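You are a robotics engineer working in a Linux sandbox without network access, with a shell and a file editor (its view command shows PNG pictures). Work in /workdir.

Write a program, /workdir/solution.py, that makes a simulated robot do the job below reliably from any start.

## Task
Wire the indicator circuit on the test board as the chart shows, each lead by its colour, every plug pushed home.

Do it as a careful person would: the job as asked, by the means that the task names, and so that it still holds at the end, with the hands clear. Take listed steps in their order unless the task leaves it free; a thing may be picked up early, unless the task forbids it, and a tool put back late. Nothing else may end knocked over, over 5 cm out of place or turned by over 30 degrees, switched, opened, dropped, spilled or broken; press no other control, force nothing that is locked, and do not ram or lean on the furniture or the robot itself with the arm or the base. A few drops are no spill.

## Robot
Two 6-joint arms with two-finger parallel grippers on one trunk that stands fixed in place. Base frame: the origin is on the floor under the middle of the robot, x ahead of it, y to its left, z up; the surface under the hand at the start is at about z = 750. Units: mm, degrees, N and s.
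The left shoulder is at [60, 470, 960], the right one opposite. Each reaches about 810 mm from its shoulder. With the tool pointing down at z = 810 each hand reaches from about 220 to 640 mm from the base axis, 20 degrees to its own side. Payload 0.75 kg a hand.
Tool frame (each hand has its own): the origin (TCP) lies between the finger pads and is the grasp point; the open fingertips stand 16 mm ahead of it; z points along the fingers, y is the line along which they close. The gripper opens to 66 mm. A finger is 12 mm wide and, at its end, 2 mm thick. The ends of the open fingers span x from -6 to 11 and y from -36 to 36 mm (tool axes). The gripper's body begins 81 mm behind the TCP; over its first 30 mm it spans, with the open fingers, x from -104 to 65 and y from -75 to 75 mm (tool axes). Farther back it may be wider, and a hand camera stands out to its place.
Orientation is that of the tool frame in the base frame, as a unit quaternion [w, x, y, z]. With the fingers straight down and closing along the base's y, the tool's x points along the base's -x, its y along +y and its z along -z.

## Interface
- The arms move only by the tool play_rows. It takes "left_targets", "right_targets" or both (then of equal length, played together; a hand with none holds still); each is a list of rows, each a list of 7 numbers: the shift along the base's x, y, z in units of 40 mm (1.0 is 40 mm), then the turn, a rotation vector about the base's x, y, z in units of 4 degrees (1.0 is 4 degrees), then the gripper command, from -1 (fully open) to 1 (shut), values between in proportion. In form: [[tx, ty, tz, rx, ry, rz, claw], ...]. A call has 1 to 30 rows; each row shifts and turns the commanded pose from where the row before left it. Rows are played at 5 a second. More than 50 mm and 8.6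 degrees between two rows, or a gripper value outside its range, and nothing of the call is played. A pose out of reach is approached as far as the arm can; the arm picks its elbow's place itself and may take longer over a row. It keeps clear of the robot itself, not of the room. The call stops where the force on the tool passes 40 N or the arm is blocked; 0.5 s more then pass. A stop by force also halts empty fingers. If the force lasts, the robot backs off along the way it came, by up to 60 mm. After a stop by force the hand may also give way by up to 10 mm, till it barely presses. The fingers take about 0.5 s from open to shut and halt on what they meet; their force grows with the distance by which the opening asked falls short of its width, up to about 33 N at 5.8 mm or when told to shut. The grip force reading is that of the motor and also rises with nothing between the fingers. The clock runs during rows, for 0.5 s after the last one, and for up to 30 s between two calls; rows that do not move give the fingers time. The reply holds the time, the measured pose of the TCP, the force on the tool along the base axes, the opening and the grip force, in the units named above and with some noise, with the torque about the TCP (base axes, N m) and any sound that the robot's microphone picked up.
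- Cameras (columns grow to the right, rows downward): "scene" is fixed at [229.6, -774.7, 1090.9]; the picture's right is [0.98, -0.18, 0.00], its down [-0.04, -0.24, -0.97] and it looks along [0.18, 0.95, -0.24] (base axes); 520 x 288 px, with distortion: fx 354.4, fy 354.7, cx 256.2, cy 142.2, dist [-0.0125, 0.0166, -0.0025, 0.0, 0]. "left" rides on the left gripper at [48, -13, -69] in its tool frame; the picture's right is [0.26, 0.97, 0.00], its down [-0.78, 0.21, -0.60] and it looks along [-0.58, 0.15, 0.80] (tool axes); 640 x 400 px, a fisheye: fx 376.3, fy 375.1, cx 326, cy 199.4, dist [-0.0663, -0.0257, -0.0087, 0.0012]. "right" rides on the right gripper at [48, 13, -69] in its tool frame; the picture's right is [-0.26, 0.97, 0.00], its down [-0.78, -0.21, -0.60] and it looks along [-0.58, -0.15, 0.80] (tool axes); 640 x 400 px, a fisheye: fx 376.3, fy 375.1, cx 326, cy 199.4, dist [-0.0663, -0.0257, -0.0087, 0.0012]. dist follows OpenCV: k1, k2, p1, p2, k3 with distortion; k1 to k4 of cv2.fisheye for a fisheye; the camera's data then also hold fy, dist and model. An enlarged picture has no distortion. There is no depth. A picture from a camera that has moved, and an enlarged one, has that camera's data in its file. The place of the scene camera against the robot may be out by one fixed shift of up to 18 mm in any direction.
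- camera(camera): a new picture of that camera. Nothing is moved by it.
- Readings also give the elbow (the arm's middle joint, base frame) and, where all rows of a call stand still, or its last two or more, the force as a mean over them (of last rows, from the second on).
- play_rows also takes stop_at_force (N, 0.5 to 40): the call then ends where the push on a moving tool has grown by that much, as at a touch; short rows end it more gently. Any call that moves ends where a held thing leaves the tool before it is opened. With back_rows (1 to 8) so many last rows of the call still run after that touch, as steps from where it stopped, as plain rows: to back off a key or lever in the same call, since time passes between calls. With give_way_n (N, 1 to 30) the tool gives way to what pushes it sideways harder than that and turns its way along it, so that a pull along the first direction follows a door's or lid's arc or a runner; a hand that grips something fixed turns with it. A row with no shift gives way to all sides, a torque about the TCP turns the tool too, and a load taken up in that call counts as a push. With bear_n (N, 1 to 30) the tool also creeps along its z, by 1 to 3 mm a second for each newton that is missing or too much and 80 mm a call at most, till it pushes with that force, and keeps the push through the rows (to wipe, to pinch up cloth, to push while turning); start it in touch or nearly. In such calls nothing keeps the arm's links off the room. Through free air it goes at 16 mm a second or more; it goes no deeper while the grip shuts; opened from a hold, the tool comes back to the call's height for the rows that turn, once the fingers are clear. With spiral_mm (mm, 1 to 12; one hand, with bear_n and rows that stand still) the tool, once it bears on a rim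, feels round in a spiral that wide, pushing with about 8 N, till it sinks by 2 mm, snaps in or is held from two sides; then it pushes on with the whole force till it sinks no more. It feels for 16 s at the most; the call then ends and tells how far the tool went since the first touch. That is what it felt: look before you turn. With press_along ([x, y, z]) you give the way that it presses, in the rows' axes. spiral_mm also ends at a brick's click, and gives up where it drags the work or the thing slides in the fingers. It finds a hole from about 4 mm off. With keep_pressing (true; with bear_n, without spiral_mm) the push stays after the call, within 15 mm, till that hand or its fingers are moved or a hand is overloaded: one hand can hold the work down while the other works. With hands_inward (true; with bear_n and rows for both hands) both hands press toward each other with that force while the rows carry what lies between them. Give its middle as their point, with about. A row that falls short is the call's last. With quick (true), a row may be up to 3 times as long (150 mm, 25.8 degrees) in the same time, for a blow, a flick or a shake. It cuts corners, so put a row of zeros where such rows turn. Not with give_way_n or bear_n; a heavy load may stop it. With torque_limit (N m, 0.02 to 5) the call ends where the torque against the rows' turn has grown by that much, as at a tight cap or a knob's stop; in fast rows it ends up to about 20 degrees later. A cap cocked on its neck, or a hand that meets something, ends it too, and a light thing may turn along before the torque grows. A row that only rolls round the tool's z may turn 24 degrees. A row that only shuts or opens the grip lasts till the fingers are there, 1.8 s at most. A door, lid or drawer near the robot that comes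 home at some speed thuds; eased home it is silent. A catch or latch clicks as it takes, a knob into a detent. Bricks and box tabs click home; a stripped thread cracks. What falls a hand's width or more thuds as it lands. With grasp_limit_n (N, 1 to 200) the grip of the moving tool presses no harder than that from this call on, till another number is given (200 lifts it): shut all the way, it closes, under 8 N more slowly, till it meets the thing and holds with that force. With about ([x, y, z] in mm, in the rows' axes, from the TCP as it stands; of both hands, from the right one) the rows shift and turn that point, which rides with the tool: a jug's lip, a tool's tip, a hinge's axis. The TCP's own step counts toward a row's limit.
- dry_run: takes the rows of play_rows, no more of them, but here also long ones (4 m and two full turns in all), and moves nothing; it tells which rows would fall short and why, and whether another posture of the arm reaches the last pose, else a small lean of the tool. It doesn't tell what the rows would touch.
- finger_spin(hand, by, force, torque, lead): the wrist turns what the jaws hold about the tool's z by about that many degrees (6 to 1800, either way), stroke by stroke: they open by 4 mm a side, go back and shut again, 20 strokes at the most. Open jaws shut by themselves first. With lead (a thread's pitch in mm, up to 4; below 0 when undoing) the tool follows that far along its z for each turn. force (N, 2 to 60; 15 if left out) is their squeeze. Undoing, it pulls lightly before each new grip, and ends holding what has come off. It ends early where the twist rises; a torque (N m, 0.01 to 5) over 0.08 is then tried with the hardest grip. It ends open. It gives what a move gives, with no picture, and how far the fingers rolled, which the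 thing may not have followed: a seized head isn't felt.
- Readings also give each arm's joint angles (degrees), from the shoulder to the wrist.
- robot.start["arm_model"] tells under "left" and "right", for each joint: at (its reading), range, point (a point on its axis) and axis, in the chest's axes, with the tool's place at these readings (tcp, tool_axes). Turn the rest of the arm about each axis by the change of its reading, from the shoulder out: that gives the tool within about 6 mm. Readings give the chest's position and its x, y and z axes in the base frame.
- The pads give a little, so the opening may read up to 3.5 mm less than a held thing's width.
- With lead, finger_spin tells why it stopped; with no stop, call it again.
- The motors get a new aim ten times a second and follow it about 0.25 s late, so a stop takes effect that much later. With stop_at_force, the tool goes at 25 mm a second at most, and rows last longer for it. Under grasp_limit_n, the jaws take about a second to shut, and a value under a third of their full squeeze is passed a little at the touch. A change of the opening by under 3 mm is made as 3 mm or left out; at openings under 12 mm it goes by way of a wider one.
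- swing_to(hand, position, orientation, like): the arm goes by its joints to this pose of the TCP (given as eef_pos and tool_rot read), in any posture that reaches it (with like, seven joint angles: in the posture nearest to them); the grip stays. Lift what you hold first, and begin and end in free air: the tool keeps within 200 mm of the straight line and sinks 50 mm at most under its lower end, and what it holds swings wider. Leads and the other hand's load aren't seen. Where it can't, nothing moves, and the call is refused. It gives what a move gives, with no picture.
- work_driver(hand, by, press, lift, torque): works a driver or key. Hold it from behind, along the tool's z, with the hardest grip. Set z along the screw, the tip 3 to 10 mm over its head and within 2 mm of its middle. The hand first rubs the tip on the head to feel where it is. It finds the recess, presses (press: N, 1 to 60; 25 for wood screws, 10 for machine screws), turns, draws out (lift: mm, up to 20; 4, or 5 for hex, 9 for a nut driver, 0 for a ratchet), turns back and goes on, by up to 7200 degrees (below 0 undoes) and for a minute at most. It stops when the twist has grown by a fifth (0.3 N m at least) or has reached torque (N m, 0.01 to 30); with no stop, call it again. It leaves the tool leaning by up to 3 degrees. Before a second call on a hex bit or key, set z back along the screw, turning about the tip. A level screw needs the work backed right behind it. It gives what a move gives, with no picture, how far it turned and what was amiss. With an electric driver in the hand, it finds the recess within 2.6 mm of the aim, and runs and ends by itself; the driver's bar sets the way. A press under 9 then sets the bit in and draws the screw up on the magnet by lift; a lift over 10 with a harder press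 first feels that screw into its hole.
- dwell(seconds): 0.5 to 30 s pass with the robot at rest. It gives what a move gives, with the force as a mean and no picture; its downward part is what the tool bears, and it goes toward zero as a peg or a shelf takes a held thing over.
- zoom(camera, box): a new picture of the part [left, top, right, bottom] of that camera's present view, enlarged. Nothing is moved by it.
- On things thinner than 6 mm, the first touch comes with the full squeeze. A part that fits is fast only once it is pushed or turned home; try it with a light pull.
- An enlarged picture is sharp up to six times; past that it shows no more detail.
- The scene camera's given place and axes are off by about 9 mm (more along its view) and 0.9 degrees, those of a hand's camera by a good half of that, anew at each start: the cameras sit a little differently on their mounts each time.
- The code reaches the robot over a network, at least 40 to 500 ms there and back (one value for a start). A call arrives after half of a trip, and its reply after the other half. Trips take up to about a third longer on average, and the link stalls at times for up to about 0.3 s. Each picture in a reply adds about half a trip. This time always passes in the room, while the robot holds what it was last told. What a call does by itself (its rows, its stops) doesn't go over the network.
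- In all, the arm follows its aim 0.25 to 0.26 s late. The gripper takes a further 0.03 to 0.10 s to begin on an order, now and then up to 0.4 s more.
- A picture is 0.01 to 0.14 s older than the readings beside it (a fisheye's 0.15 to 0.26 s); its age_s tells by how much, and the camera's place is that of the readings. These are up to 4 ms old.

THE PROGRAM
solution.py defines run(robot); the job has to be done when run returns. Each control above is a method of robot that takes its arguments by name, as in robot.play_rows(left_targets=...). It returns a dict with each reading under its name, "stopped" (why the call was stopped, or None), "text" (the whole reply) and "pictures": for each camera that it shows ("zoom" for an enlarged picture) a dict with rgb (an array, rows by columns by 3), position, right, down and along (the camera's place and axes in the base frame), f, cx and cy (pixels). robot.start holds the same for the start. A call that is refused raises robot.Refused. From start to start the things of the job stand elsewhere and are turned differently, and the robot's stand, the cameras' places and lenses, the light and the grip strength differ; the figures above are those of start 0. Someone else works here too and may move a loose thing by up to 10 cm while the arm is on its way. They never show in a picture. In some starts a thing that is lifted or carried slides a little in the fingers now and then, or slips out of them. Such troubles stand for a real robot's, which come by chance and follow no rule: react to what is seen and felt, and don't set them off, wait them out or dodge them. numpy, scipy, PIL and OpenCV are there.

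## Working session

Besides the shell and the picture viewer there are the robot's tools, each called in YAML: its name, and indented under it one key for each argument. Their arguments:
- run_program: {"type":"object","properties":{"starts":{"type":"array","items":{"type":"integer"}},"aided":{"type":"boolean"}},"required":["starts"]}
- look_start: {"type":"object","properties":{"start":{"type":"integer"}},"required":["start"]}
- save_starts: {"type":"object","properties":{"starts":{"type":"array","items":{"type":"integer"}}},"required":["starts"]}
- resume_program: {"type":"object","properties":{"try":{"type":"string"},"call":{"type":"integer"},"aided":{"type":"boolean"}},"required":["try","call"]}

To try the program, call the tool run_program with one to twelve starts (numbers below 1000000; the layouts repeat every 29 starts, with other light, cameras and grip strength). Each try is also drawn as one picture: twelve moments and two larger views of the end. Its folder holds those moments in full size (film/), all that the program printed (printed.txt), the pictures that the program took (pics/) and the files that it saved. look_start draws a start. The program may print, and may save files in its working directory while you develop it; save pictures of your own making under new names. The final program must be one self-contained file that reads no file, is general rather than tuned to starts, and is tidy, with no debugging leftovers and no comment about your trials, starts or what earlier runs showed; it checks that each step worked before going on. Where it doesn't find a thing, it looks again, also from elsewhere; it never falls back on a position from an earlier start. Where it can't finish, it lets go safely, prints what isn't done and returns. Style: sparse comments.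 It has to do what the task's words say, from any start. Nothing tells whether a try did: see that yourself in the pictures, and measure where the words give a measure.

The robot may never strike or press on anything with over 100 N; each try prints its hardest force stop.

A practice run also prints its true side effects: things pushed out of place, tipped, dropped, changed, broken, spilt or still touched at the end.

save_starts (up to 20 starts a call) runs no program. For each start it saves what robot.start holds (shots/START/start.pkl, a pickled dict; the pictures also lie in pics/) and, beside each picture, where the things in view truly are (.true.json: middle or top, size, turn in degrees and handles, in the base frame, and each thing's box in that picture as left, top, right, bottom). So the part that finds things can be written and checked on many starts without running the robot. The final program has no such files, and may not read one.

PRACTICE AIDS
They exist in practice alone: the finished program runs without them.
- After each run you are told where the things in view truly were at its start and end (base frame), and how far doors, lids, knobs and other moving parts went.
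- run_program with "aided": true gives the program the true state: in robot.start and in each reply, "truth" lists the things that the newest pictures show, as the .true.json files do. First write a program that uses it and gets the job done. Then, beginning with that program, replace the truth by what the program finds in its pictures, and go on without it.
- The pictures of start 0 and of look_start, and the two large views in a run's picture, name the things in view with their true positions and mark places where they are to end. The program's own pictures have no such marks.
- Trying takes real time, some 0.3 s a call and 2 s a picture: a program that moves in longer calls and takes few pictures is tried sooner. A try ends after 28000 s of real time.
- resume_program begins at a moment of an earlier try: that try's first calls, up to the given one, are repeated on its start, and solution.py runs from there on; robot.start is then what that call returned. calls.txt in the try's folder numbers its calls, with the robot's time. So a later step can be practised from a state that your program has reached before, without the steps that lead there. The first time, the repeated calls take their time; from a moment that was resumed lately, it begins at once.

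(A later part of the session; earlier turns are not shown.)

```bash
cd /workdir && cat src/h_hand.py
```

```text
from g_sight import *

# ---------------------------------------------------------------- taking a plug

# The middle of the pads in the tool frame, and where they go along a barrel.
PAD, HOLD = np.array([2.3, 0.0, 10.9]), -2.0
FINGERTIPS = np.array([3.6, 0.0, 16.0])
CLOSE_UP = [200, 0, 460, 260]

# The fingers lean toward the pin and may stand askew of the plug; only the first two leans do for plugging in.
Grasp = namedtuple("Grasp", "cost lean skew")
GRASPS = sorted(Grasp(cost + (skew / 13) ** 2, lean, skew) for skew in (0, 10, -10, 20, -20)
                for lean, cost in ((38, 0), (34, 1), (20, 3), (10, 3.5), (0, 4), (-10, 4.5), (-20, 5)))
BEST = GRASPS[0]
# A plug that is turned against the table lags the fingers by some degrees.
OVERSHOT = BEST._replace(lean=44)


def pitch_of(plug):
    """The slope of a plug that rests on something, pin up positive; 0 for one that lies flat."""
    pitch = 90 - angle_between(plug.axis, UP)
    return pitch if abs(pitch) > 9 else 0.0


def grasp_frame(plug, grasp):
    R = attitude(heading(plug.axis) + grasp.skew, grasp.lean + pitch_of(plug), 180)
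    return frame(R, plug.at(HOLD) - R @ PAD)


def opening(grasp):
    return NARROW + 0.35 * abs(grasp.skew)


def gripped(grasp):
    """Where a grasp puts the plug in the tool frame."""
    axis = rot_y(-grasp.lean)[:, 0]
    return Plug(PAD - HOLD * axis, axis)


def hovering(T):
    return shifted(T, 25 * UP - 45 * T[:3, 2])


def can_grasp(arm, plug, grasp, margin=2.0):
    T = grasp_frame(plug, grasp)
    return (feasible(arm, [shifted(T, 3 * UP), shifted(T, 15 * UP), shifted(T, 35 * UP)], opening(grasp), margin, 1.0)
            and feasible(arm, [hovering(T)], opening(grasp), 1.0, 8.0))


def best_grasp(arm, plug, margin=4.0, steep=False):
    grasps = sorted(GRASPS, key=lambda grasp: steep and grasp.lean > 30)
    return next((grasp for grasp in grasps if can_grasp(arm, plug, grasp, margin)), None)


def find_again(arm, colour, plug):
    """The plug that lies about where one was seen before; an enlarged picture has less glare."""
    for box in (None, box_round(arm, plug.centre, 110)):
        for seen in sorted(loose_plugs(arm.rig, arm.look(box), colour), key=lambda p: np.linalg.norm(p.centre - plug.centre)):
            if np.linalg.norm((seen.centre - plug.centre)[:2]) < 45 and angle_between(seen.axis, plug.axis) < 45:
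                log('seen', DBG['n'], seen.centre, seen.axis, round(seen.quality, 2), tp(colour, seen.centre))  #D
                return seen
    raise Unfinished(f"a {colour} plug is no longer where it was")


def look_closely(arm, colour, plug):
    view = arm.look(CLOSE_UP)
    for first in (True, False):
        seen = fit_loose(view, colour, plug)
        log('close', DBG['n'], seen.centre, seen.axis, round(seen.quality, 2))  #D
        if seen.quality > 0.65:
            return seen
        if first:
            plug = find_again(arm, colour, plug)
    return plug


def touch_down(arm, point, target, floor):
    """Lowers a point of the hand over a target till the hand rests on something or the point is down at a floor."""
    heights = [arm.at(point)[2]]
    while len(heights) < 14 and heights[-1] > floor and not (len(heights) > 3 and heights[-4] - heights[-1] < 1.3):
        aside = np.clip((target - arm.at(point)) * [1, 1, 0], -1.5, 1.5)
        arm.bear(point, arm.sag(), aside - 2 * UP)
        heights.append(arm.at(point)[2])
    log('touch', np.round(np.array(heights) - floor, 1), arm.reading('ft_force'))  #D


def holding(arm):
    return arm.grip > 0.9 and 9.0 < arm.width() < 12.8


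def refit(arm, colour, view, bare=True):
    """The held plug in a new picture; its known seat is given up only for a clearly better fit."""
    kept, free = (fit_held(view, arm.mount, colour, arm.load, anchored, bare) for anchored in (True, False))
    log('   free', seat(free).round(1), round(free.quality, 2), 'kept', seat(kept).round(1), round(kept.quality, 2))  #D
    return kept if kept.quality > free.quality - (0.15 if bare else 0.25) else free


def see_load(arm, colour, view=None, known=False):
    """Measures how the plug sits in the fingers."""
    for _ in range(2):
        view = view or arm.look(CLOSE_UP)
        load = refit(arm, colour, view) if known else fit_held(view, arm.mount, colour, arm.load)
        if holding(arm) and load.quality > 0.45:
            arm.load = load
            return
        log('load?', DBG['n'], arm.width(), seat(load).round(1), round(load.quality, 2))  #D
        view, arm.load = None, load if load.quality > 0.3 else arm.load
    raise Unfinished(f"a {colour} plug is not properly in the fingers")


def seat(load):
    """Where the pads are along a held barrel, how deep it lies between them, and the fingers' lean toward the pin."""
    off = load.centre - PAD
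    return np.array([-off @ load.axis, off @ np.cross([0, 1, 0], load.axis), 90 - angle_between(load.axis, UP)])


def well_held(load):
    _, depth, lean = seat(load)
    return depth > -4.5 and 29 < lean < 48


def lift(arm, colour, sag):
    arm.slide(shifted(arm.pose(), 35 * UP), sag)
    see_load(arm, colour)
    log('held', DBG['n'], arm.width(), seat(arm.load).round(1), round(arm.load.quality, 2), arm.rig.robot.n)  #D


def pinch(arm, colour, plug, grasp):
    """From just over a lying plug: down to the table, shut, up a little, and a look at the grip."""
    sag = arm.sag()
    touch_down(arm, PAD, plug.at(HOLD), plug.centre[2] - 4)
    log('down', arm.at(PAD) - plug.at(HOLD))  #D
    arm.shut()
    arm.load = gripped(grasp)
    lift(arm, colour, sag)


def take(arm, colour, plug, steep):
    """Grips a loose plug by its barrel and lifts it a little; steep fingers need less room."""
    use(arm.rig, arm)
    grasp = best_grasp(arm, plug, steep=steep)
    arm.open_to(WIDE)
    arm.travel(hovering(grasp_frame(plug, grasp)))
    plug = find_again(arm, colour, plug)
    height = 28
    for _ in range(7):
        if not can_grasp(arm, plug, grasp, 0.0):
            grasp, height = best_grasp(arm, plug, 2.0, steep), 28
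            if grasp is None:
                raise Unfinished(f"a {colour} plug has turned out of reach")
        arm.open_to(opening(grasp) + height - 15)
        arm.slide(shifted(grasp_frame(plug, grasp), height * UP))
        before, plug = plug, look_closely(arm, colour, plug)
        if height == 15 and np.linalg.norm((plug.centre - before.centre)[:2]) < 5 and angle_between(plug.axis, before.axis) < 9:
            arm.settle(PAD, plug.at(HOLD) + 7 * UP)
            plug = look_closely(arm, colour, plug)
            if np.linalg.norm((plug.at(HOLD) - arm.at(PAD))[:2]) < 3.5:
                log('grasp', grasp)  #D
                return pinch(arm, colour, plug, grasp)
        height = 15
    raise Unfinished(f"a {colour} plug does not lie still")


def by_the_plate(rig, plug):
    x, y, _ = rig.from_board(plug.centre)
    return -70 < x < -39 and abs(y) < 250 and plug.centre[2] < TABLE + 22


def rake(rig, plug):
    """Sweeps a plug away from the base plate: the shut fingers slide off the plate's edge and down behind it."""
    y = rig.from_board(plug.centre)[1]
    stroke = [rig.on_table(x, y, height) for x, height in ((-52, 55), (-38, 23), (-41, 10), (-46, -1), (-76, -2), (-76, 55))]
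    ways = []
    for arm in rig.arms:
        for azimuth, lean in ((90, 0), (-90, 0), (90, 20), (-90, 20), (90, -20), (-90, -20)):
            R = rig.board()[:3, :3] @ rot_y(-20) @ attitude(azimuth, lean, 180)
            poses = [frame(R, point - R @ FINGERTIPS) for point in stroke]
            if feasible(arm, poses[:2] + poses[4:], 0.0, 3.0, 1.0):
                ways.append((min(30, *map(arm.margin, poses)) - abs(lean), arm, poses))
    if not ways:
        raise Unfinished("a plug by the base plate can't be reached")
    _, arm, poses = max(ways, key=lambda way: way[0])
    log('== rake', plug.centre.round(), arm.name, rig.robot.n)  #D
    use(rig, arm)
    arm.shut()
    arm.travel(poses[0])
    take_bearings(arm, CLOSE_UP)
    arm.slide(poses[1])
    arm.settle(FINGERTIPS, stroke[1])
    sag = arm.sag()
    for T in poses[2:]:
        arm.slide(T, sag)
        log('   raking', (rig.from_board(arm.at(FINGERTIPS)) + [0, -y, 43]).round(1), arm.reading('ft_force'))  #D


def set_down(arm, place, grasp):
    """Brings the held plug to rest on the table; gives the arm's sag."""
    R = grasp_frame(place, grasp)[:3, :3]
    T = frame(R, place.centre - R @ arm.load.centre)
    T = shifted(T, max(place.centre[2] - RADIUS - apply(T, arm.load.at(np.array([TAIL, TIP])))[:, 2].min(), 0) * UP)
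    arm.travel(shifted(T, 30 * UP))
    arm.slide(shifted(T, 9 * UP))
    sag = arm.sag()
    touch_down(arm, arm.load.centre, arm.at(arm.load.centre), place.centre[2] - 8)
    return sag


def lay_down(arm, place, grasp):
    sag = set_down(arm, place, grasp)
    arm.open_to(NARROW)
    arm.slide(shifted(arm.pose(), 50 * UP), sag)


def regrip(arm, colour, place, grasp, release):
    """Sets the held plug down and leans the fingers round it, in a grip so light that the table keeps it level.
    A moment's release lets it drop quite flat, but its lead may pull it away then."""
    sag = set_down(arm, place, grasp)
    pivot, last = arm.at(PAD) - UP, BEST.lean if release or seat(arm.load)[2] > 44 else OVERSHOT.lean
    arm.shut(2.5)
    for lean in np.linspace(grasp.lean, last, int(abs(last - grasp.lean) / 20) + 2)[1:]:
        R = attitude(heading(place.axis), lean, 180)
        arm.slide(frame(R, pivot - R @ PAD), sag)
        log('   lean', round(lean), (arm.at(PAD) - pivot).round(1))  #D
    if release:
        arm.open_to(16)
    touch_down(arm, PAD, arm.at(PAD), place.centre[2] - 4)
    arm.shut()
    arm.load = gripped(BEST)
    lift(arm, colour, sag)


# ---------------------------------------------------------------- plugging in

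# Where to feel for a socket, along and across the camera's line of sight; along it the pin's place is less sure.
DABS = 1.6 * np.array([[0, 0, 0], [0, 0, 0], [1, 0, 0], [-1, 0, 0], [0, 1, 0], [0, -1, 0], [2, 0, 0], [-2, 0, 0]])
# Tilts, ahead and aside, to try on a pin that binds.
ROCKING = np.array([[0, 0], [2, 0], [-2, 0], [0, 2], [0, -2], [4, 1], [-4, -1], [2, -2], [-2, 2], [6, 0], [-6, 0]])


def plugging_frame(load, socket, azimuth, height):
    """The tool frame that has the held plug upright, its tip at a height over a socket."""
    R = attitude(azimuth, angle_between(load.axis, UP))
    R = aligning(R @ load.axis, -UP) @ R
    return frame(R, socket + height * UP - R @ load.at(TIP))


def backed(T, distance, rise=0.0):
    return shifted(T, rise * UP - distance * unit(T[:3, 2] * [1, 1, 0]))


def facing(arm, load, index, margin=5.5, liked=8):
    """The handiest azimuth from which to plug a held plug in, with its cost; None if this arm can't."""
    rig, ways = arm.rig, []
    for angle in range(-30, 56, 5):
        azimuth = angle * arm.side + rig.state[3]
        home = plugging_frame(load, rig.socket(index), azimuth, FACE - TIP)
        poses = [home, shifted(home, 35 * UP), backed(home, 70, 28)]
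        ways.append((0.06 * abs(angle - liked) + 0.4 * max(12 - min(map(arm.margin, poses)), 0), azimuth, poses))
    return next(((azimuth, cost) for cost, azimuth, poses in sorted(ways, key=lambda way: way[0])
                 if feasible(arm, poses, NARROW, margin, 1.0)), None)


def check_load(arm, colour, known=True):
    """Looks at the board and the held plug together and gives the plug's place."""
    see_load(arm, colour, take_bearings(arm, CLOSE_UP)[0], known)
    report(arm, colour, arm.load)  #D
    along, _, lean = seat(arm.load)
    if not (-10 < along < 3.5 and 24 < lean < 56):
        raise Unfinished(f"a {colour} plug has slid in the fingers")
    return arm.load.moved(arm.pose())


def gap_of(arm):
    """How high the held plug's barrel is over the sockets, by the readings."""
    return arm.rig.from_board(arm.at(arm.load.at(FACE)))[2]


def still_upright(arm, colour, index):
    """Looks at the plug as it bears on the board: it may have slid along the fingers, but not have tipped or strayed."""
    log('   read gap', round(gap_of(arm), 1))  #D
    load = refit(arm, colour, take_bearings(arm, CLOSE_UP)[0], bare=False)
    report(arm, colour, load)  #D
    if not holding(arm):
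        raise Unfinished(f"a {colour} plug has slipped from the fingers")
    if load.quality < 0.4:
        return False
    arm.load, plug = load, load.moved(arm.pose())
    return np.linalg.norm((plug.at(TIP) - arm.rig.socket(index))[:2]) < 7 and angle_between(plug.axis, -UP) < 14


def line_up(arm, colour, index, azimuth):
    """Brings the pin's tip a little over a socket, the plug upright."""
    for height in (12, 9, 9):
        arm.slide(plugging_frame(arm.load, arm.rig.socket(index), azimuth, height))
        plug = check_load(arm, colour)
        miss = plug.at(TIP) - arm.rig.socket(index)
        if np.linalg.norm(miss[:2]) < 4 and 5 < miss[2] < 16 and angle_between(plug.axis, -UP) < 2:
            break


def dab(arm, spot, sag):
    """Sets the pin down on a spot and pushes harder as long as it gives; tells whether it sinks in."""
    tip = arm.load.at(TIP)
    for step in range(4):
        miss = spot + 3.5 * UP - arm.at(tip)
        if step and np.linalg.norm(miss[:2]) < 0.8 and abs(miss[2]) < 1.5:
            break
        arm.bear(tip, sag, miss)
        if step:
            sag = (sag + arm.sag()) / 2
    trace = [arm.at(tip) - spot]  #D
    arm.bear(tip, sag, spot - 0.5 * UP - arm.at(tip), -2 * UP)
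    depth = spot[2] - arm.at(tip)[2]
    for force in (5, 7, 9, 11):
        trace.append(arm.at(tip) - spot)  #D
        arm.bear(tip, sag, force=-force * UP)
        before, depth = depth, spot[2] - arm.at(tip)[2]
        if depth > 4 or depth < min(before + 0.6, 0.8):
            break
    log('   dab', *[t.round(1) for t in trace], (arm.at(tip) - spot).round(1))  #D
    return depth > 4


def find_hole(arm, colour, index, azimuth, sag):
    """Dabs the pin on and round a socket's place. The first miss shows how far along the line of sight the tip is."""
    for count, offset in enumerate(DABS @ rot_z(azimuth).T):
        if dab(arm, arm.rig.socket(index) + offset, sag):
            return True
        if count % 4 == 0 and not still_upright(arm, colour, index):
            break
        if count == 0:
            tip = arm.load.at(TIP)
            sight = unit(tip - arm.mount[:3, 3])
            farther = (arm.rig.socket(index) - arm.at(tip))[2] / (arm.pose()[2, :3] @ sight)
            log('   farther', round(farther, 1))  #D
            arm.load = arm.load.moved(frame(p=np.clip(0.6 * farther, -2.5, 2.5) * sight))
    return False


def press_home(arm, colour, index, azimuth, sag):
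    """Pushes the plug down, rocking it ever farther while it binds, till its barrel rests on the socket."""
    upright = plugging_frame(arm.load, STILL, azimuth, 0)[:3, :3]
    ahead, aside = rot_z(azimuth).T[:2]
    best, stalls, looks, home = np.zeros(2), 0, 0, False
    gap = gap_of(arm)
    for _ in range(40):
        tilt = np.clip(best + ROCKING[stalls], -7, 7)
        lean = tilt[0] * ahead + tilt[1] * aside
        force = 0.5 * lean - (10 if gap > 8.5 and not stalls else min(14 + stalls, 19)) * UP
        spin = turn_of(turn(np.cross(UP, lean)) @ upright @ arm.pose()[:3, :3].T)
        arm.bear(arm.load.at(TIP - 3), sag, force=force, spin=spin)
        before, gap = gap, gap_of(arm)
        log('   press', tilt, round(-force[2]), 'gap', round(gap, 1), (arm.at(arm.load.at(TIP)) - arm.rig.socket(index))[:2].round(1), turn_of(arm.pose()[:3, :3] @ upright.T).round(1), arm.reading('ft_force'), sound(arm.rig))  #D
        best, stalls = (tilt, 0) if gap < before - 0.7 else (best, stalls + 1)
        if gap < HOME and stalls or gap < -1 or stalls == len(ROCKING):
            if not still_upright(arm, colour, index):
                break
            gap, looks, stalls = gap_of(arm), looks + 1, 0
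            home = gap < HOME
            if home or looks == 3:
                break
    arm.bear(PAD, sag)
    return home


def draw_out(arm, sag):
    """Pulls the held plug straight up out of a socket."""
    for pull in range(4, 27, 2):
        if gap_of(arm) > 8:
            break
        arm.bear(arm.load.at(TIP - 3), sag, force=pull * UP)
    arm.slide(shifted(arm.pose(), max(26 - gap_of(arm), 0) * UP), sag)


def let_go(arm, colour, index):
    """Leaves a plug in its socket and looks back at it."""
    rig = arm.rig
    rig.seated[index] = colour
    arm.open_to(NARROW + 3)
    arm.slide(backed(arm.pose(), 75, 25))
    view = take_bearings(arm, box_round(arm, rig.socket(index) + 12 * UP, 90))[0]
    if standing_gap(view, colour, rig.socket(index)) is None and inspect_socket(rig, index, colour) is None:
        del rig.seated[index]
        raise Unfinished(f"a {colour} plug did not stay in its socket")


def plug_in(arm, colour, index):
    """Pushes the held plug home and lets go. It comes from the front, under any leads that arch there;
    a second try comes from above, over a lead that hangs low."""
    def azimuth_now():
        way = facing(arm, arm.load, index, 3.0, liked)
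        if way is None:
            raise Unfinished(f"a {colour} plug sits awkwardly in the fingers")
        return way[0]

    DBG['i'] = index  #D
    for liked, distance, height in ((8, 65, 16), (8, -5, 60), (24, 65, 16)):
        arm.travel(backed(plugging_frame(arm.load, arm.rig.socket(index), azimuth_now(), height), distance))
        check_load(arm, colour, known=False)
        azimuth = azimuth_now()
        line_up(arm, colour, index, azimuth)
        sag = arm.sag()
        if find_hole(arm, colour, index, azimuth, sag) and press_home(arm, colour, index, azimuth, sag):
            return let_go(arm, colour, index)
        log('!! again', arm.rig.robot.n)  #D
        draw_out(arm, sag)
        arm.slide(backed(arm.pose(), 50, 4))
    raise Unfinished(f"a {colour} plug would not go into its socket")


def unplug(rig, index, gap):
    """Takes a standing plug out of its socket; gives the arm that holds it."""
    colour, load = rig.seated.pop(index), gripped(BEST)
    DBG['i'] = index  #D
    ways = [(way, arm) for arm in rig.arms if (way := facing(arm, load, index))]
    if not ways:
        raise Unfinished(f"a {colour} plug can't be reached in its socket")
    (azimuth, _), arm = min(ways, key=lambda way: way[0][1])
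    use(rig, arm)
    arm.open_to(NARROW + 3)
    T = plugging_frame(load, rig.socket(index), azimuth, FACE - TIP + gap)
    arm.travel(backed(T, 70, 20))
    for distance, rise in ((30, 8), (12, 5), (0, 3)):
        take_bearings(arm, CLOSE_UP)
        arm.slide(backed(T, distance, rise))
    arm.settle(PAD, apply(T, PAD))
    sag = arm.sag()
    arm.shut()
    arm.load = Plug(rig.socket(index) + (FACE + gap) * UP, -UP).moved(inverse(arm.pose()))
    draw_out(arm, sag)
    arm.slide(backed(arm.pose(), 65, 5))
    see_load(arm, colour)
    return arm
```

```bash
cd /workdir && cat src/i_job.py; cat dev/build.py dev/cap.py
```

```text
from h_hand import *

# ---------------------------------------------------------------- planning

# How far across the table a lead reaches from its socket, and from its other plug.
SPAN, LENGTH = 290.0, 350.0
# Costs, on the grasps' scale, of a plug that has to change hands, of one on the board and of one that can't be taken.
RELAY, ALOFT, STUCK = 9.0, 12.0, 25.0


def way_for(rig, plug, index):
    """The cost of taking a loose plug to a socket, and the arm that begins; None if neither can."""
    x, y, _ = rig.from_board(plug.centre)
    ways = [(STUCK, None)]
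    for arm in rig.arms:
        grasp = best_grasp(arm, plug)
        if grasp is not None:
            _, cost = facing(arm, gripped(BEST), index) or (None, RELAY)
            ways.append((grasp.cost + cost + ALOFT * (x > -42 and abs(y) < 227), arm))
    return min(ways, key=lambda way: way[0])


def swung(plug, angle):
    return Plug(plug.centre, rot_z(angle) @ plug.axis)


def dragged(plug, socket):
    """How a plug is likely to lie once the other end of its lead is in a socket."""
    out = (plug.centre - socket) * [1, 1, 0]
    if np.linalg.norm(out) < SPAN:
        return Plug(plug.centre, plug.axis + unit(out))
    return Plug(plug.centre - out + SPAN * unit(out), out)


def sequel_cost(rig, other, socket, index):
    """What it means for a lead's other plug, bound for a second socket, if the first goes into this one."""
    span = np.linalg.norm((other.centre - socket)[:2])
    left = dragged(other, socket)
    return (way_for(rig, left, index)[0] + 0.04 * max(210 - span, 0) + 0.01 * max(span - SPAN, 0)
            + 0.2 * max(rig.from_board(left.centre)[0] + 85, 0))


def times_near(plug, spots):
    return sum(np.linalg.norm(plug.centre - spot) < 25 for spot in spots)


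def free_spots(rig):
    """Where a plug may be laid: well away from the table's edges and from the board."""
    return [rig.on_table(x, y, RADIUS) for x in range(-220, -99, 20) for y in range(-240, 341, 20)]


def laying_grasp(arm, place):
    """The grasp in which an arm can lay its plug at a place, as nearly flat as may be; None if it can't."""
    grasps = [Grasp(abs(extra) / 12, seat(arm.load)[2] + extra, 0) for extra in (0, -12, 12, -24)]
    return next((grasp for grasp in grasps if can_grasp(arm, place, grasp)), None)


class Wiring:
    """Works through the chart lead by lead, looking again after whatever goes amiss."""

    def __init__(self, rig, chart):
        self.rig, self.chart = rig, chart
        self.loose = survey(rig, {colour: 2 for colour in chart})
        self.stale = {colour for colour, plugs in self.loose.items() if len(plugs) < 2}
        self.setbacks = dict.fromkeys(chart, 0)
        self.lifts = dict.fromkeys(chart, 0)
        self.doubtful = set()
        self.missed, self.raked, self.shunned = [], [], []

    def free(self, colour):
        return [index for index in self.chart[colour] if index not in self.rig.seated]

    def buried(self, colour):
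        """Whether a loose lead lies across this one, and would be carried along with it."""
        return self.lifts[colour] < 2 and any(lower == colour and self.free(upper) for lower, upper in self.rig.crossings)

    def next_colour(self):
        """A begun lead first, then one on top, the nearest to the board; a lead that gives trouble waits."""
        def rank(colour):
            depth = np.mean([plug.centre[0] for plug in self.loose[colour]] or [0.0])
            return self.setbacks[colour] // 4, len(self.free(colour)), self.buried(colour), -depth

        return min((c for c in self.chart if self.free(c) and self.setbacks[c] < 12), key=rank, default=None)

    # ---- laying plugs down

    def crowding(self, colour, spot):
        """The cost of laying a plug near other leads, or where that has failed before."""
        def nearness(points, room):
            return sum(max(room - np.linalg.norm((spot - point)[:2]), 0) for point in points)

        others = [other for other in self.chart if other != colour and self.free(other)]
        cells = CELLS[np.any([self.rig.covered[other] for other in COLOURS if other != colour], 0)]
        gap = np.linalg.norm(cells - self.rig.from_board(spot), axis=1).min(initial=32)
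        return (0.2 * (32 - gap) + 0.1 * nearness(self.shunned, 45)
                + 0.15 * nearness([plug.centre for other in others for plug in self.loose[other]], 60))

    def anchor(self, colour):
        """Where the other end of a held plug's lead is, and how far from there the plug may lie."""
        ends = [(self.rig.socket(index), SPAN - 30) for index in self.chart[colour] if index in self.rig.seated]
        ends += [(plug.centre, LENGTH) for plug in self.loose[colour]]
        return ends[0] if ends else (self.rig.on_table(0, 0), SPAN - 30)

    def put_down(self, arm, colour):
        """Lays the plug that an arm holds where it can best be taken to a socket, however it swings."""
        anchor, reach = self.anchor(colour)
        places = []
        for spot in free_spots(self.rig):
            out = (spot - anchor) * [1, 1, 0]
            stretch = np.linalg.norm(out) - reach
            cost = 0.01 * np.linalg.norm(spot - arm.at(PAD)) + 0.02 * abs(stretch) + 0.2 * max(stretch - 25, -stretch - 90, 0)
            places.append((cost + self.crowding(colour, spot), Plug(spot, out)))
        best = None
        for cost, place in sorted(places, key=lambda place: place[0]):
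            if best is not None and cost > best[0] - 1:
                break
            grasp = laying_grasp(arm, place)
            if grasp is not None:
                cost += grasp.cost + min(np.mean([way_for(self.rig, swung(place, angle), index)[0] for angle in (-30, 30)])
                                         for index in self.free(colour))
                if best is None or cost < best[0]:
                    best = cost, place, grasp
        if best is None:
            raise Unfinished(f"there is no place to lay a {colour} plug")
        _, place, grasp = best
        log('== put down', colour, arm.name, place.centre.round(), round(heading(place.axis)), round(best[0], 1), self.rig.robot.n)  #D
        lay_down(arm, place, grasp)
        self.loose[colour].append(place)
        self.shunned.append(place.centre)

    def lift_out(self, arm, colour):
        """Hangs the held lead clear of everything, then lays it out straight, on top of the others."""
        rig, ways = self.rig, []
        for spot in free_spots(rig):
            for length in (LENGTH, -LENGTH, LENGTH - 50, 50 - LENGTH):
                out = length * rig.board()[:3, 1]
                (x, first, _), (_, last, _) = rig.from_board([spot, spot + out])
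                if x > -190 and first > -225 and -245 < last < 360:
                    cost = 0.03 * abs(x + 140) + 0.01 * abs(first + last - 40) + 0.06 * (LENGTH - abs(length))
                    cost += self.crowding(colour, spot) + self.crowding(colour, spot + out)
                    ways.append((cost, Plug(spot, -out), Plug(spot + out, out)))
        for _, far, place in sorted(ways, key=lambda way: way[0]):
            top = frame(attitude(25 * arm.side, 70, 180), far.at(35) + [42, 0, 414])
            grasp = laying_grasp(arm, place) if feasible(arm, [top], NARROW, 5.0) else None
            if grasp is not None:
                break
        else:
            return self.put_down(arm, colour)
        log('== lift out', colour, arm.name, far.centre.round(), place.centre.round(), round(_, 1), rig.robot.n)  #D
        self.lifts[colour] += 1
        self.stale.update(self.chart)
        rig.crossings = {pair for pair in rig.crossings if colour not in pair}
        arm.slide(shifted(arm.pose(), 60 * UP))
        arm.travel(top)
        arm.play([], 6)
        self.loose[colour] = [far]
        lay_down(arm, place, grasp)
        self.loose[colour].append(place)

    def make_ready(self, arm, colour, lain):
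        """Regrips the held plug at a clear spot till it sits in the fingers as plugging in needs it."""
        anchor, reach = self.anchor(colour)
        for release in (False, True, True):
            if not -8.5 < seat(arm.load)[0] < 2.5:
                raise Unfinished(f"a {colour} plug is held too near its end")
            if well_held(arm.load):
                return
            arm.slide(shifted(arm.pose(), 50 * UP))
            lead_masks(self.rig, arm.look())
            places = []
            for spot in free_spots(self.rig):
                cost = 0.015 * np.linalg.norm(spot - lain.centre) + 0.1 * max(np.linalg.norm((spot - anchor)[:2]) - reach, 0)
                cost += self.crowding(colour, spot)
                places += [(cost + (angle / 55) ** 2, Plug(spot, rot_z(heading(lain.axis) + angle)[:, 0]))
                           for angle in range(-120, 121, 15)]
            places = [place for _, place in sorted(places, key=lambda place: place[0])[:1200]]
            place = next((place for place in places if can_grasp(arm, place, OVERSHOT, 8.0) and laying_grasp(arm, place)), None)
            if place is None:
                return
            log('== regrip', colour, place.centre.round(), round(heading(place.axis)), round(self.crowding(colour, place.centre), 1), self.rig.robot.n)  #D
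            self.shunned.append(place.centre)
            regrip(arm, colour, place, laying_grasp(arm, place), release)

    # ---- the leads

    def refresh(self, colour):
        """Looks where a lead's plugs are now, also in sockets where an attempt broke off."""
        rig = self.rig
        for index in self.doubtful.intersection(self.free(colour)):
            self.doubtful.remove(index)
            if inspect_socket(rig, index, colour) is not None:
                log('!! found standing', index)  #D
                rig.seated[index] = colour
        if self.free(colour):
            hints = [plug.centre for plug in self.loose[colour]]
            self.loose[colour] = survey(rig, {colour: len(self.free(colour))}, hints)[colour]
        self.stale.remove(colour)
        log('plugs', colour, [(p.centre.round().tolist(), round(heading(p.axis)), round(float(p.quality), 2)) for p in self.loose[colour]], sorted(a[0] + '<' + b[0] for a, b in rig.crossings))  #D

    def moves(self, colour, lifting):
        """Ways (cost, plug, socket, arm) to go on with a lead; a plug that was missed before counts against them."""
        rig, free, plugs = self.rig, self.free(colour), self.loose[colour]
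        for plug in plugs:
            misses = times_near(plug, self.missed)
            others = [] if lifting else [other for other in plugs if other is not plug]
            for index in free:
                cost, arm = way_for(rig, plug, index)
                cost += sum(sequel_cost(rig, other, rig.socket(index), sum(free) - index) for other in others)
                if arm is not None and misses < 3:
                    yield cost + 5 * misses, plug, index, arm

    def best_move(self, colour, lifting):
        return min(self.moves(colour, lifting), key=lambda move: move[0], default=(np.inf, None, None, None))

    def advance(self, colour):
        """One move with a lead: an end into its socket, or the lead to a handier place."""
        rig, free, plugs = self.rig, self.free(colour), self.loose[colour]
        self.stale.add(colour)
        awkward = [plug for plug in plugs if way_for(rig, plug, free[0])[1] is None or times_near(plug, self.missed) > 1]
        for plug in awkward:
            if by_the_plate(rig, plug) and times_near(plug, self.raked) < 2:
                self.raked.append(plug.centre)
                return rake(rig, plug)
        lifting = len(free) == 2 and bool(awkward or len(plugs) < 2 or self.buried(colour)
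                                          or self.best_move(colour, False)[0] > STUCK and not self.lifts[colour])
        cost, plug, index, arm = self.best_move(colour, lifting)
        if plug is None:
            if len(free) == 2:
                raise Unfinished(f"no {colour} plug can be reached")
            log('== unplug', colour, rig.robot.n)  #D
            self.setbacks[colour] += 1
            index = sum(self.chart[colour]) - free[0]
            self.doubtful.add(index)
            arm = unplug(rig, index, 0.0)
            self.doubtful.remove(index)
            return self.lift_out(arm, colour)
        log('==', colour, plug.centre.round(), round(heading(plug.axis)), index, arm.name, round(cost, 1), rig.robot.n)  #D
        steep = times_near(plug, self.missed) % 2 == 1
        self.missed.append(plug.centre)
        plugs.remove(plug)
        try:
            take(arm, colour, plug, steep)
        except (Unfinished, Stopped):
            plugs += [] if holding(arm) else [plug]
            raise
        self.missed.pop()
        if lifting or facing(arm, gripped(BEST), index) is None:
            self.setbacks[colour] += 0.5
            return self.lift_out(arm, colour) if lifting else self.put_down(arm, colour)
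        self.make_ready(arm, colour, plug)
        self.loose[colour] = [dragged(other, rig.socket(index)) for other in plugs]
        self.doubtful.add(index)
        plug_in(arm, colour, index)

    def inspect(self):
        """Checks every plugged socket; plugs that stand proud are put in anew. Tells whether all was well."""
        sound = True
        for index, colour in sorted(self.rig.seated.items()):
            gap = inspect_socket(self.rig, index, colour)
            if gap is not None and gap < HOME:
                continue
            log('!! inspect', index, colour, gap)  #D
            sound = False
            self.stale.add(colour)
            if gap is None:
                del self.rig.seated[index]
            else:
                self.doubtful.add(index)
                self.attempt(colour, lambda: plug_in(unplug(self.rig, index, gap), colour, index))
        return sound

    def attempt(self, colour, step):
        try:
            step()
        except (Unfinished, Stopped) as trouble:
            log('!!', colour, trouble, self.rig.robot.n)  #D
            self.setbacks[colour] += 1
            for arm in self.rig.arms:
                self.recover(arm, colour)

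    def recover(self, arm, colour):
        """Gets a hand empty and clear of the work."""
        if arm.parked():
            return
        try:
            if holding(arm) and arm.load is not None:
                arm.shut()
                rise(arm)
                self.put_down(arm, colour)
        except (Unfinished, Stopped) as trouble:
            log('!! in recovery', trouble)  #D
            pass
        withdraw(arm)

    def work(self):
        for _ in range(4):
            while (colour := self.next_colour()) is not None:
                if colour in self.stale:
                    self.attempt(colour, lambda: self.refresh(colour))
                else:
                    self.attempt(colour, lambda: self.advance(colour))
            if self.inspect():
                return


def rise(arm):
    """Up and back from the board, by the shortest way."""
    near = arm.rig.from_board(arm.at(PAD))[0] > -70
    if near and arm.load is not None and angle_between(arm.load.moved(arm.pose()).axis, -UP) < 25:
        draw_out(arm, arm.sag())
    T = arm.pose()
    arm.slide(shifted(T, 25 * UP))
    if near:
        arm.slide(shifted(T, 30 * UP - 60 * arm.rig.board()[:3, 0]))


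def withdraw(arm):
    """Lets go and takes the hand to its resting place."""
    for _ in range(3):
        try:
            arm.open_to(NARROW + 3)
            if arm.pose()[2, 3] < SOCKET_HEIGHT + 70:
                rise(arm)
            arm.park()
            return
        except Stopped:
            continue


def run(robot):
    rig = Rig(robot)
    rig = begin(robot)  #D
    chart = None
    try:
        find_board(rig)
        chart = read_chart(rig)
        Wiring(rig, chart).work()
    except (Unfinished, Stopped, robot.Refused) as trouble:
        print(f"Stopped early: {trouble}.")
    except Exception:  #D
        import traceback; traceback.print_exc(); log(traceback.format_exc())  #D
    for arm in rig.arms:
        withdraw(arm)
    missing = [f"{colour} in socket {i + 1}" for colour, pair in (chart or {}).items() for i in pair if i not in rig.seated]
    if chart is None or missing:
        print("Not done:", ", ".join(missing) + " (counted from the left)" if chart else "no lead is wired")
    finish(rig)  #D
import sys,glob,re
# build.py final | build.py [extra files]
final=sys.argv[1:]==['final']
out=[]
for f in sorted(glob.glob('/workdir/src/?_*.py')):
    t=re.sub(r'^from [a-z]_\w+ import \*\n+','',open(f).read(),flags=re.M)
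    if final: t=re.sub(r'^.*#D\n','',t,flags=re.M)
    out.append(t.strip('\n'))
if not final:
    for f in ['/workdir/dev/dbg.py']+sys.argv[1:]: out.append(open(f).read().strip('\n'))
open('/workdir/solution.py','w').write('\n\n\n'.join(out)+'\n')
compile(open('/workdir/solution.py').read(),'s','exec')
CAP=1300
```

```bash
cd /workdir && cat src/a_geom.py src/b_fit.py src/c_board.py
```

```text
from collections import namedtuple

import numpy as np
import cv2
from scipy.spatial.transform import Rotation

UP, STILL = np.array([0.0, 0.0, 1.0]), np.zeros(3)
TABLE = 750.0


# ---------------------------------------------------------------- geometry

def unit(v):
    v = np.asarray(v, float)
    return v / np.maximum(np.linalg.norm(v, axis=-1, keepdims=True), 1e-12)


def turn(vector):
    return Rotation.from_rotvec(vector, degrees=True).as_matrix()


def turn_of(R):
    return Rotation.from_matrix(R).as_rotvec(degrees=True)


def rot_z(angle):
    c, s = np.cos(np.radians(angle)), np.sin(np.radians(angle))
    return np.array([[c, -s, 0], [s, c, 0], [0, 0, 1.0]])


def rot_y(angle):
    c, s = np.cos(np.radians(angle)), np.sin(np.radians(angle))
    return np.array([[c, 0, s], [0, 1.0, 0], [-s, 0, c]])


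def frame(R=None, p=None):
    T = np.eye(4)
    if R is not None:
        T[:3, :3] = R
    if p is not None:
        T[:3, 3] = p
    return T


def inverse(T):
    return frame(T[:3, :3].T, -T[:3, :3].T @ T[:3, 3])


def apply(T, points):
    return np.asarray(points, float) @ T[:3, :3].T + T[:3, 3]


def shifted(T, by):
    return frame(T[:3, :3], T[:3, 3] + by)


def heading(v):
    return float(np.degrees(np.arctan2(v[1], v[0])))


def angle_between(a, b):
    return float(np.degrees(np.arccos(np.clip(unit(a) @ unit(b), -1, 1))))


def wrap(angle):
    return (angle + 180.0) % 360.0 - 180.0


def aligning(a, b):
    """The least rotation that takes direction a to direction b."""
    return turn(unit(np.cross(a, b)) * angle_between(a, b))


def attitude(azimuth, lean, roll=0.0):
    """Tool orientation leaning from straight down toward an azimuth; roll 0 has the camera underneath."""
    return rot_z(azimuth) @ rot_y(180.0 - lean) @ rot_z(roll)


# ---------------------------------------------------------------- pictures

class View:
    """A picture with its lens, the camera's frame and a mask of what the fingers hide."""

    def __init__(self, picture):
        self.rgb = np.asarray(picture["rgb"])
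        u, _, vt = np.linalg.svd(np.array([picture["right"], picture["down"], picture["along"]], float).T)
        self.pose = frame(u @ vt, picture["position"])
        self.focal = np.array([picture["f"], picture.get("fy", picture["f"])], float)
        self.centre = np.array([picture["cx"], picture["cy"]], float)
        self.model = picture.get("model")
        self.dist = np.array(picture.get("dist", np.zeros(5)), float)
        self.size = np.array(self.rgb.shape[1::-1])
        self.scale = self.focal[0] / 376
        self.hidden = np.zeros(self.rgb.shape[:2], np.float32)

    def project(self, points):
        x, y, z = np.moveaxis(np.asarray(points, float), -1, 0)
        k = self.dist
        if self.model == "fisheye":
            r = np.maximum(np.hypot(x, y), 1e-9)
            t = np.arctan2(r, z)
            s = np.minimum(t, 1.15) ** 2
            gain = t * (1 + s * (k[0] + s * (k[1] + s * (k[2] + s * k[3])))) / r
            u, v = x * gain, y * gain
        else:
            u, v = x / np.maximum(z, 1e-3), y / np.maximum(z, 1e-3)
            if self.model is not None:
                s = np.minimum(u * u + v * v, 2.0)
                gain = 1 + s * (k[0] + s * (k[1] + s * k[4]))
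                u, v = (u * gain + 2 * k[2] * u * v + k[3] * (s + 2 * u * u),
                        v * gain + k[2] * (s + 2 * v * v) + 2 * k[3] * u * v)
        return np.stack([u, v], -1) * self.focal + self.centre

    def rays(self, pixels):
        d = (np.asarray(pixels, float) - self.centre) / self.focal
        if self.model != "fisheye":
            return unit(np.concatenate([d, np.ones_like(d[..., :1])], -1))
        bent = np.maximum(np.linalg.norm(d, axis=-1, keepdims=True), 1e-9)
        t, k = bent, self.dist
        for _ in range(12):
            s = np.minimum(t, 1.15) ** 2
            t = bent / (1 + s * (k[0] + s * (k[1] + s * (k[2] + s * k[3]))))
        return np.concatenate([d / bent * np.sin(t), np.cos(t)], -1)

    def inside(self, pixels, margin=2.0):
        return np.all((pixels >= margin) & (pixels <= self.size - 1 - margin), -1)

    def pixels(self, points):
        return self.project(apply(inverse(self.pose), points))

    def shows(self, pixels, margin=2.0):
        return self.inside(pixels, margin) & (sample(self.hidden, pixels) < 0.5)


def sample(image, pixels):
    grid = np.ascontiguousarray(pixels, np.float32).reshape(-1, pixels.shape[-2], 2)
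    values = cv2.remap(image, grid, None, cv2.INTER_LINEAR, borderMode=cv2.BORDER_REPLICATE)
    return values.reshape(pixels.shape[:-1] + image.shape[2:])


def blur(image, sigma):
    return cv2.GaussianBlur(np.asarray(image, np.float32), (0, 0), sigma)
from a_geom import *


# ---------------------------------------------------------------- outline fitting

def outline_in(view, points, tangents, outward):
    """Pixels and outward picture normals of an outline given in the camera's frame."""
    px, ahead, out = view.project(np.stack([points, points + 0.05 * tangents, points + 0.05 * outward]))
    normal = unit((ahead - px)[:, ::-1] * [1, -1])
    normal *= np.where(np.sum(normal * (out - px), 1) < 0, -1.0, 1.0)[:, None]
    return px, normal


def find_edges(image, px, normal, reach):
    """Offset along each normal of the likeliest edge, and its strength; in a grey image, brighter inside."""
    step = 0.5 if reach < 10 else 1.0
    span = 2 if reach < 20 else 3
    count = int(np.ceil(reach / step)) + 1
    s = np.arange(-count - span, count + span + 1) * step
    grid = px[:, None] + s[None, :, None] * normal[:, None]
    side = normal[:, None, ::-1] * [1, -1]
    profile = (sample(image, grid - side) + sample(image, grid) + sample(image, grid + side)) / 3
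    drop = profile[:, :-2 * span] - profile[:, 2 * span:]
    if drop.ndim == 3:
        drop = np.linalg.norm(drop, axis=2)
    s = s[span:-span]
    left, mid, right = drop[:, :-2], drop[:, 1:-1], drop[:, 2:]
    merit = np.where((mid >= left) & (mid > right), mid * np.exp(-0.7 * (s[1:-1] / reach) ** 2), 0.0)
    best = merit.argmax(1)
    rows = np.arange(len(px))
    a, b, c = left[rows, best], mid[rows, best], right[rows, best]
    offset = s[1:-1][best] + step * np.clip(0.5 * (a - c) / np.minimum(a - 2 * b + c, -1e-6), -0.5, 0.5)
    return offset, np.where(merit[rows, best] > 0, b, 0.0)


class Trace:
    """One outline to be matched in one picture; shape(x) gives points, tangents, outward directions, weights."""

    def __init__(self, view, image, shape, contrast, scale=1.0, hidden=None):
        self.view, self.image, self.shape = view, image, shape
        self.contrast, self.scale, self.hidden = contrast, scale, hidden

    def measure(self, x, reach):
        points, tangents, outward, weight = self.shape(x)
        self.px, self.normal = outline_in(self.view, points, tangents, outward)
        self.seen = weight * (self.view.inside(self.px, 3) & (points[:, 2] > 5))
        if self.hidden is not None:
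            self.seen = self.seen * (sample(self.hidden, self.px[None])[0] < 0.5)
        self.offset, strength = find_edges(self.image, self.px, self.normal, max(reach * self.scale, 1.5))
        self.weight = self.seen * np.clip(1.5 * strength / self.contrast - 0.5, 0, 1)

    def moved(self, x):
        return np.sum((self.view.project(self.shape(x)[0]) - self.px) * self.normal, 1)

    def step(self, x, gap):
        """Mean drop of the image across the outline."""
        points, tangents, outward, weight = self.shape(x)
        px, normal = outline_in(self.view, points, tangents, outward)
        inner, outer = sample(self.image, np.stack([px - gap * self.scale * normal, px + gap * self.scale * normal]))
        return float(np.mean(weight * self.view.inside(px) * np.clip((inner - outer) / self.contrast, -3, 3)))

    def matched(self, tolerance=1.2):
        return self.weight * (np.abs(self.offset) < tolerance * max(self.scale, 1.0))

    def share(self, tolerance=1.2):
        return float(self.matched(tolerance).sum() / max(self.seen.sum(), 1e-6))


def fit(traces, x, spread, reaches, prior=None):
    """Robust least squares of outlines on picture edges; x is held to the prior within spread."""
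    x = np.array(x, float)
    prior = x.copy() if prior is None else np.asarray(prior, float)
    stiffness = np.diag(1.0 / np.square(spread))
    information = stiffness
    for reach in reaches:
        for trace in traces:
            trace.measure(x, reach)
        J = np.concatenate([np.stack([t.moved(x + 0.02 * e) for e in np.eye(len(x))], 1) / (0.02 * t.scale)
                            for t in traces])
        offset = np.concatenate([t.offset / t.scale for t in traces])
        weight = np.concatenate([t.weight for t in traces])
        change = np.zeros(len(x))
        for tolerance in np.maximum(reach * np.array([0.6, 0.4, 0.25, 0.18, 0.18]), 0.3):
            w = weight / (1 + ((offset - J @ change) / tolerance) ** 2) ** 2 / (1.5 * tolerance) ** 2
            information = J.T @ (J * w[:, None]) + stiffness
            change = np.linalg.solve(information, J.T @ (w * offset) + stiffness @ (prior - x))
        x += change
    for trace in traces:
        trace.measure(x, 2.0)
    return x, information


def nudged(T, x, about=(0.0, 0.0, 0.0)):
    """Frame T shifted by x[:3] and turned by x[3:6] about one of its own points."""
    pivot = apply(T, about)
    R = turn(x[3:6])
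    return frame(R @ T[:3, :3], R @ (T[:3, 3] - pivot) + pivot + x[:3])
from b_fit import *

# ---------------------------------------------------------------- the fingers in the hand camera

# Outline of the +y finger near its end in the tool frame, y counted from its pad.
FINGER_EDGE = np.array([[14.4, 15.9, -14], [8.6, 1.8, 16], [8.6, -0.2, 16], [-1.4, -0.2, 16], [-12.1, 3.0, -14]])
FINGER_ROOT = np.array([[26, 1, -37], [24, 22, -38], [25, 1, -56], [22, 27, -56], [-24, 6, -44], [-24, 25, -50]])


def finger_outline(width):
    points, tangents, outward = [], [], []
    for side in (1, -1):
        corners = (FINGER_EDGE + [0, width / 2, 0]) * [1, side, 1]
        for i, count, out in ((0, 16, (1, side, 0)), (2, 6, (0, -side, 0)), (3, 16, (0, -side, 0))):
            edge = corners[i + 1] - corners[i]
            points.append(corners[i] + (np.arange(count)[:, None] + 0.5) / count * edge)
            tangents.append(np.tile(unit(edge), (count, 1)))
            outward.append(np.tile(out, (count, 1)))
    return [np.concatenate(part).astype(float) for part in (points, tangents, outward)]


def finger_mask(view, mount, width, margin=4):
    """Where the fingers hide the scene; mount is the camera's frame in the tool frame."""
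    mask = np.zeros(view.rgb.shape[:2], np.uint8)
    corners = np.concatenate([FINGER_EDGE, FINGER_ROOT]) + [0, width / 2, 0]
    share = np.linspace(0, 1, 5)[:, None, None, None]
    body = (share * corners[:, None] + (1 - share) * corners[None]).reshape(-1, 3)
    for side in (1, -1):
        px = view.project(apply(inverse(mount), body * [1, side, 1]))
        cv2.fillConvexPoly(mask, cv2.convexHull(np.clip(px, -8000, 8000).astype(np.int32)), 1)
    size = 2 * int(margin * view.scale) + 1
    return cv2.dilate(mask, np.ones((size, size), np.uint8)).astype(np.float32)


def fit_mount(views, mount):
    """The camera's true frame in the tool frame, from the fingers' outlines in (view, opening) pairs,
    and for each view the share of each finger's outline that fits."""
    traces = []
    for view, width in views:
        points, tangents, outward = finger_outline(width)

        def shape(x, points=points, tangents=tangents, outward=outward):
            T = nudged(inverse(mount), x)
            return apply(T, points), tangents @ T[:3, :3].T, outward @ T[:3, :3].T, np.ones(len(points))

        dark = -np.log(blur(view.rgb.max(2), 0.8) + 25)
        traces.append(Trace(view, dark, shape, 0.25, scale=view.scale))
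    grid = np.stack(np.meshgrid(np.arange(-11, 11.1), np.arange(-11, 11.1), np.arange(-18, 18.1, 2)), -1).reshape(-1, 3)
    merit = np.zeros(len(grid))
    for trace in traces:
        points, tangents, outward, _ = (part[::2] for part in trace.shape(np.zeros(6)))
        normal = outline_in(trace.view, points, tangents, outward)[1] * 4 * trace.scale
        px = trace.view.project(points + grid[:, None])
        merit += np.clip(sample(trace.image, px - normal) - sample(trace.image, px + normal), -0.5, 0.5).mean(1)
    x, _ = fit(traces, np.r_[grid[merit.argmax()], STILL], [8, 8, 12, 0.5, 0.5, 0.5], [5, 4, 3, 2, 1.5])
    return inverse(nudged(inverse(mount), x)), np.array([trace.matched().reshape(2, -1).mean(1) for trace in traces])


# ---------------------------------------------------------------- the test board

# Board frame: origin amid the row of sockets on the white tops, x toward the chart, y to the left.
TOP_WIDTH, TOP_DEPTH, TOP_PLATE, PITCH, PAIR, RING = 94.6, 56.6, 1.2, 112.0, 48.0, 6.6
SOCKET_HEIGHT = 793.0
MODULES = np.array([1.5, 0.5, -0.5, -1.5]) * PITCH
SOCKETS = np.array([[0.0, y + side * PAIR / 2, 0.0] for y in MODULES for side in (1, -1)])


def board_outline():
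    points, outward, ring = [], [], []
    for y in MODULES:
        for normal, half, other, count in (((1, 0, 0), TOP_DEPTH, TOP_WIDTH, 22), ((0, 1, 0), TOP_WIDTH, TOP_DEPTH, 14)):
            for n in (np.array(normal, float), -np.array(normal, float)):
                along = np.linspace(-1, 1, count)[:, None] * (other / 2 - 3) * np.cross(UP, n)
                points.append([0, y, 0] + n * half / 2 + along)
                outward.append(np.tile(n, (count, 1)))
                ring += [-1] * count
    angles = np.linspace(0, 2 * np.pi, 24, endpoint=False)
    radial = np.stack([np.cos(angles), np.sin(angles), 0 * angles], 1)
    for index, socket in enumerate(SOCKETS):
        points.append(socket + RING * radial + 0.25 * UP)
        outward.append(-radial)
        ring += [index] * len(angles)
    return np.concatenate(points), np.concatenate(outward), np.array(ring)


BOARD_POINTS, BOARD_OUTWARD, BOARD_RING = board_outline()


def board_shape(T, taken=()):
    """The white tops' rims and the free sockets' rings, for the board at T in the camera's frame."""
    facing = np.sum((inverse(T)[:3, 3] - BOARD_POINTS) * BOARD_OUTWARD, 1) > 0
    points = BOARD_POINTS - np.outer(facing & (BOARD_RING < 0), TOP_PLATE * UP)
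    R = T[:3, :3]
    return apply(T, points), np.cross(UP, BOARD_OUTWARD) @ R.T, BOARD_OUTWARD @ R.T, 1.0 - np.isin(BOARD_RING, taken)


def board_pattern(yaw, cell):
    x, y = np.meshgrid(np.arange(-110, 110.1, cell), np.arange(-230, 230.1, cell), indexing="ij")
    u, v = (np.stack([x, y, 0 * x], -1) @ rot_z(yaw))[..., :2].transpose(2, 0, 1)
    v = np.abs(v[..., None] - MODULES).min(-1)
    depth = np.minimum(TOP_DEPTH / 2 - np.abs(u), TOP_WIDTH / 2 - v)
    ring = np.hypot(u, v - PAIR / 2)
    lettered = ((u < -10) & (v < 25) & (depth > 2)) | ((u > 10) & (np.abs(v - PAIR / 2) < 11))
    white = (depth > 0) & ~lettered & (ring > RING)
    dark = ((depth < 0) & (depth > -9)) * 1.0 + (ring < RING) * 3.0
    return (white / white.sum() - dark / dark.sum()).astype(np.float32)


def board_candidates(view, guess, reach, yaws, heights, count):
    """Coarse matches of the board's pattern round a guess of its frame, best first."""
    cell = 2.0
    x, y = np.meshgrid(np.arange(-110 - reach[0], 110.1 + reach[0], cell),
                       np.arange(-230 - reach[1], 230.1 + reach[1], cell), indexing="ij")
    white = blur(view.rgb.min(2), 1.2 * view.scale)
    patterns = [board_pattern(yaw, cell) for yaw in yaws]
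    found = []
    for z in heights:
        px = view.pixels(apply(guess, np.stack([x, y, z + 0 * x], -1)))
        seen = view.shows(px)
        if seen.sum() < 200:
            continue
        plan = sample(white, px)
        level = np.percentile(plan[seen], 90)
        plan = (np.clip((plan / (level + 1) - 0.6) / 0.25, -1, 1) * seen).astype(np.float32)
        for yaw, pattern in zip(yaws, patterns):
            merit = cv2.matchTemplate(plan, pattern, cv2.TM_CCORR)
            for i, j in np.argwhere(merit == cv2.dilate(merit, np.ones((15, 15)))):
                found.append((merit[i, j], i * cell - reach[0], j * cell - reach[1], z, yaw))
    chosen = []
    for _, *place, yaw in sorted(found, reverse=True):
        if all(np.hypot(place[0] - other[0], place[1] - other[1]) > 12 for other, _ in chosen):
            chosen.append((place, yaw))
        if len(chosen) == count:
            break
    return [guess @ frame(rot_z(yaw), place) for place, yaw in chosen]


class Sighting:
    """The board's frame in the camera's, fitted to views from one place; taken sockets show no ring."""

    def __init__(self, views, guess, spread, reaches, taken=()):
        T = inverse(views[0].pose) @ guess
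        self.pivot = SOCKETS[unit(apply(T, SOCKETS))[:, 2].argmax()]
        self.traces = []
        for view in views:
            white = blur(view.rgb.min(2), 0.7)
            self.traces.append(Trace(view, white, lambda x: board_shape(nudged(T, x, self.pivot), taken),
                                     0.15 * np.percentile(white, 95), scale=view.scale, hidden=view.hidden))
        x, self.information = fit(self.traces, np.zeros(6), np.repeat(spread, 3), reaches)
        self.frame = nudged(T, x, self.pivot)
        self.matched = sum(trace.matched().sum() for trace in self.traces)
        self.expected = sum(trace.seen.sum() for trace in self.traces)
        self.merit = self.matched - 0.45 * self.expected
        self.sound = self.matched > 45 and self.merit > 0
```

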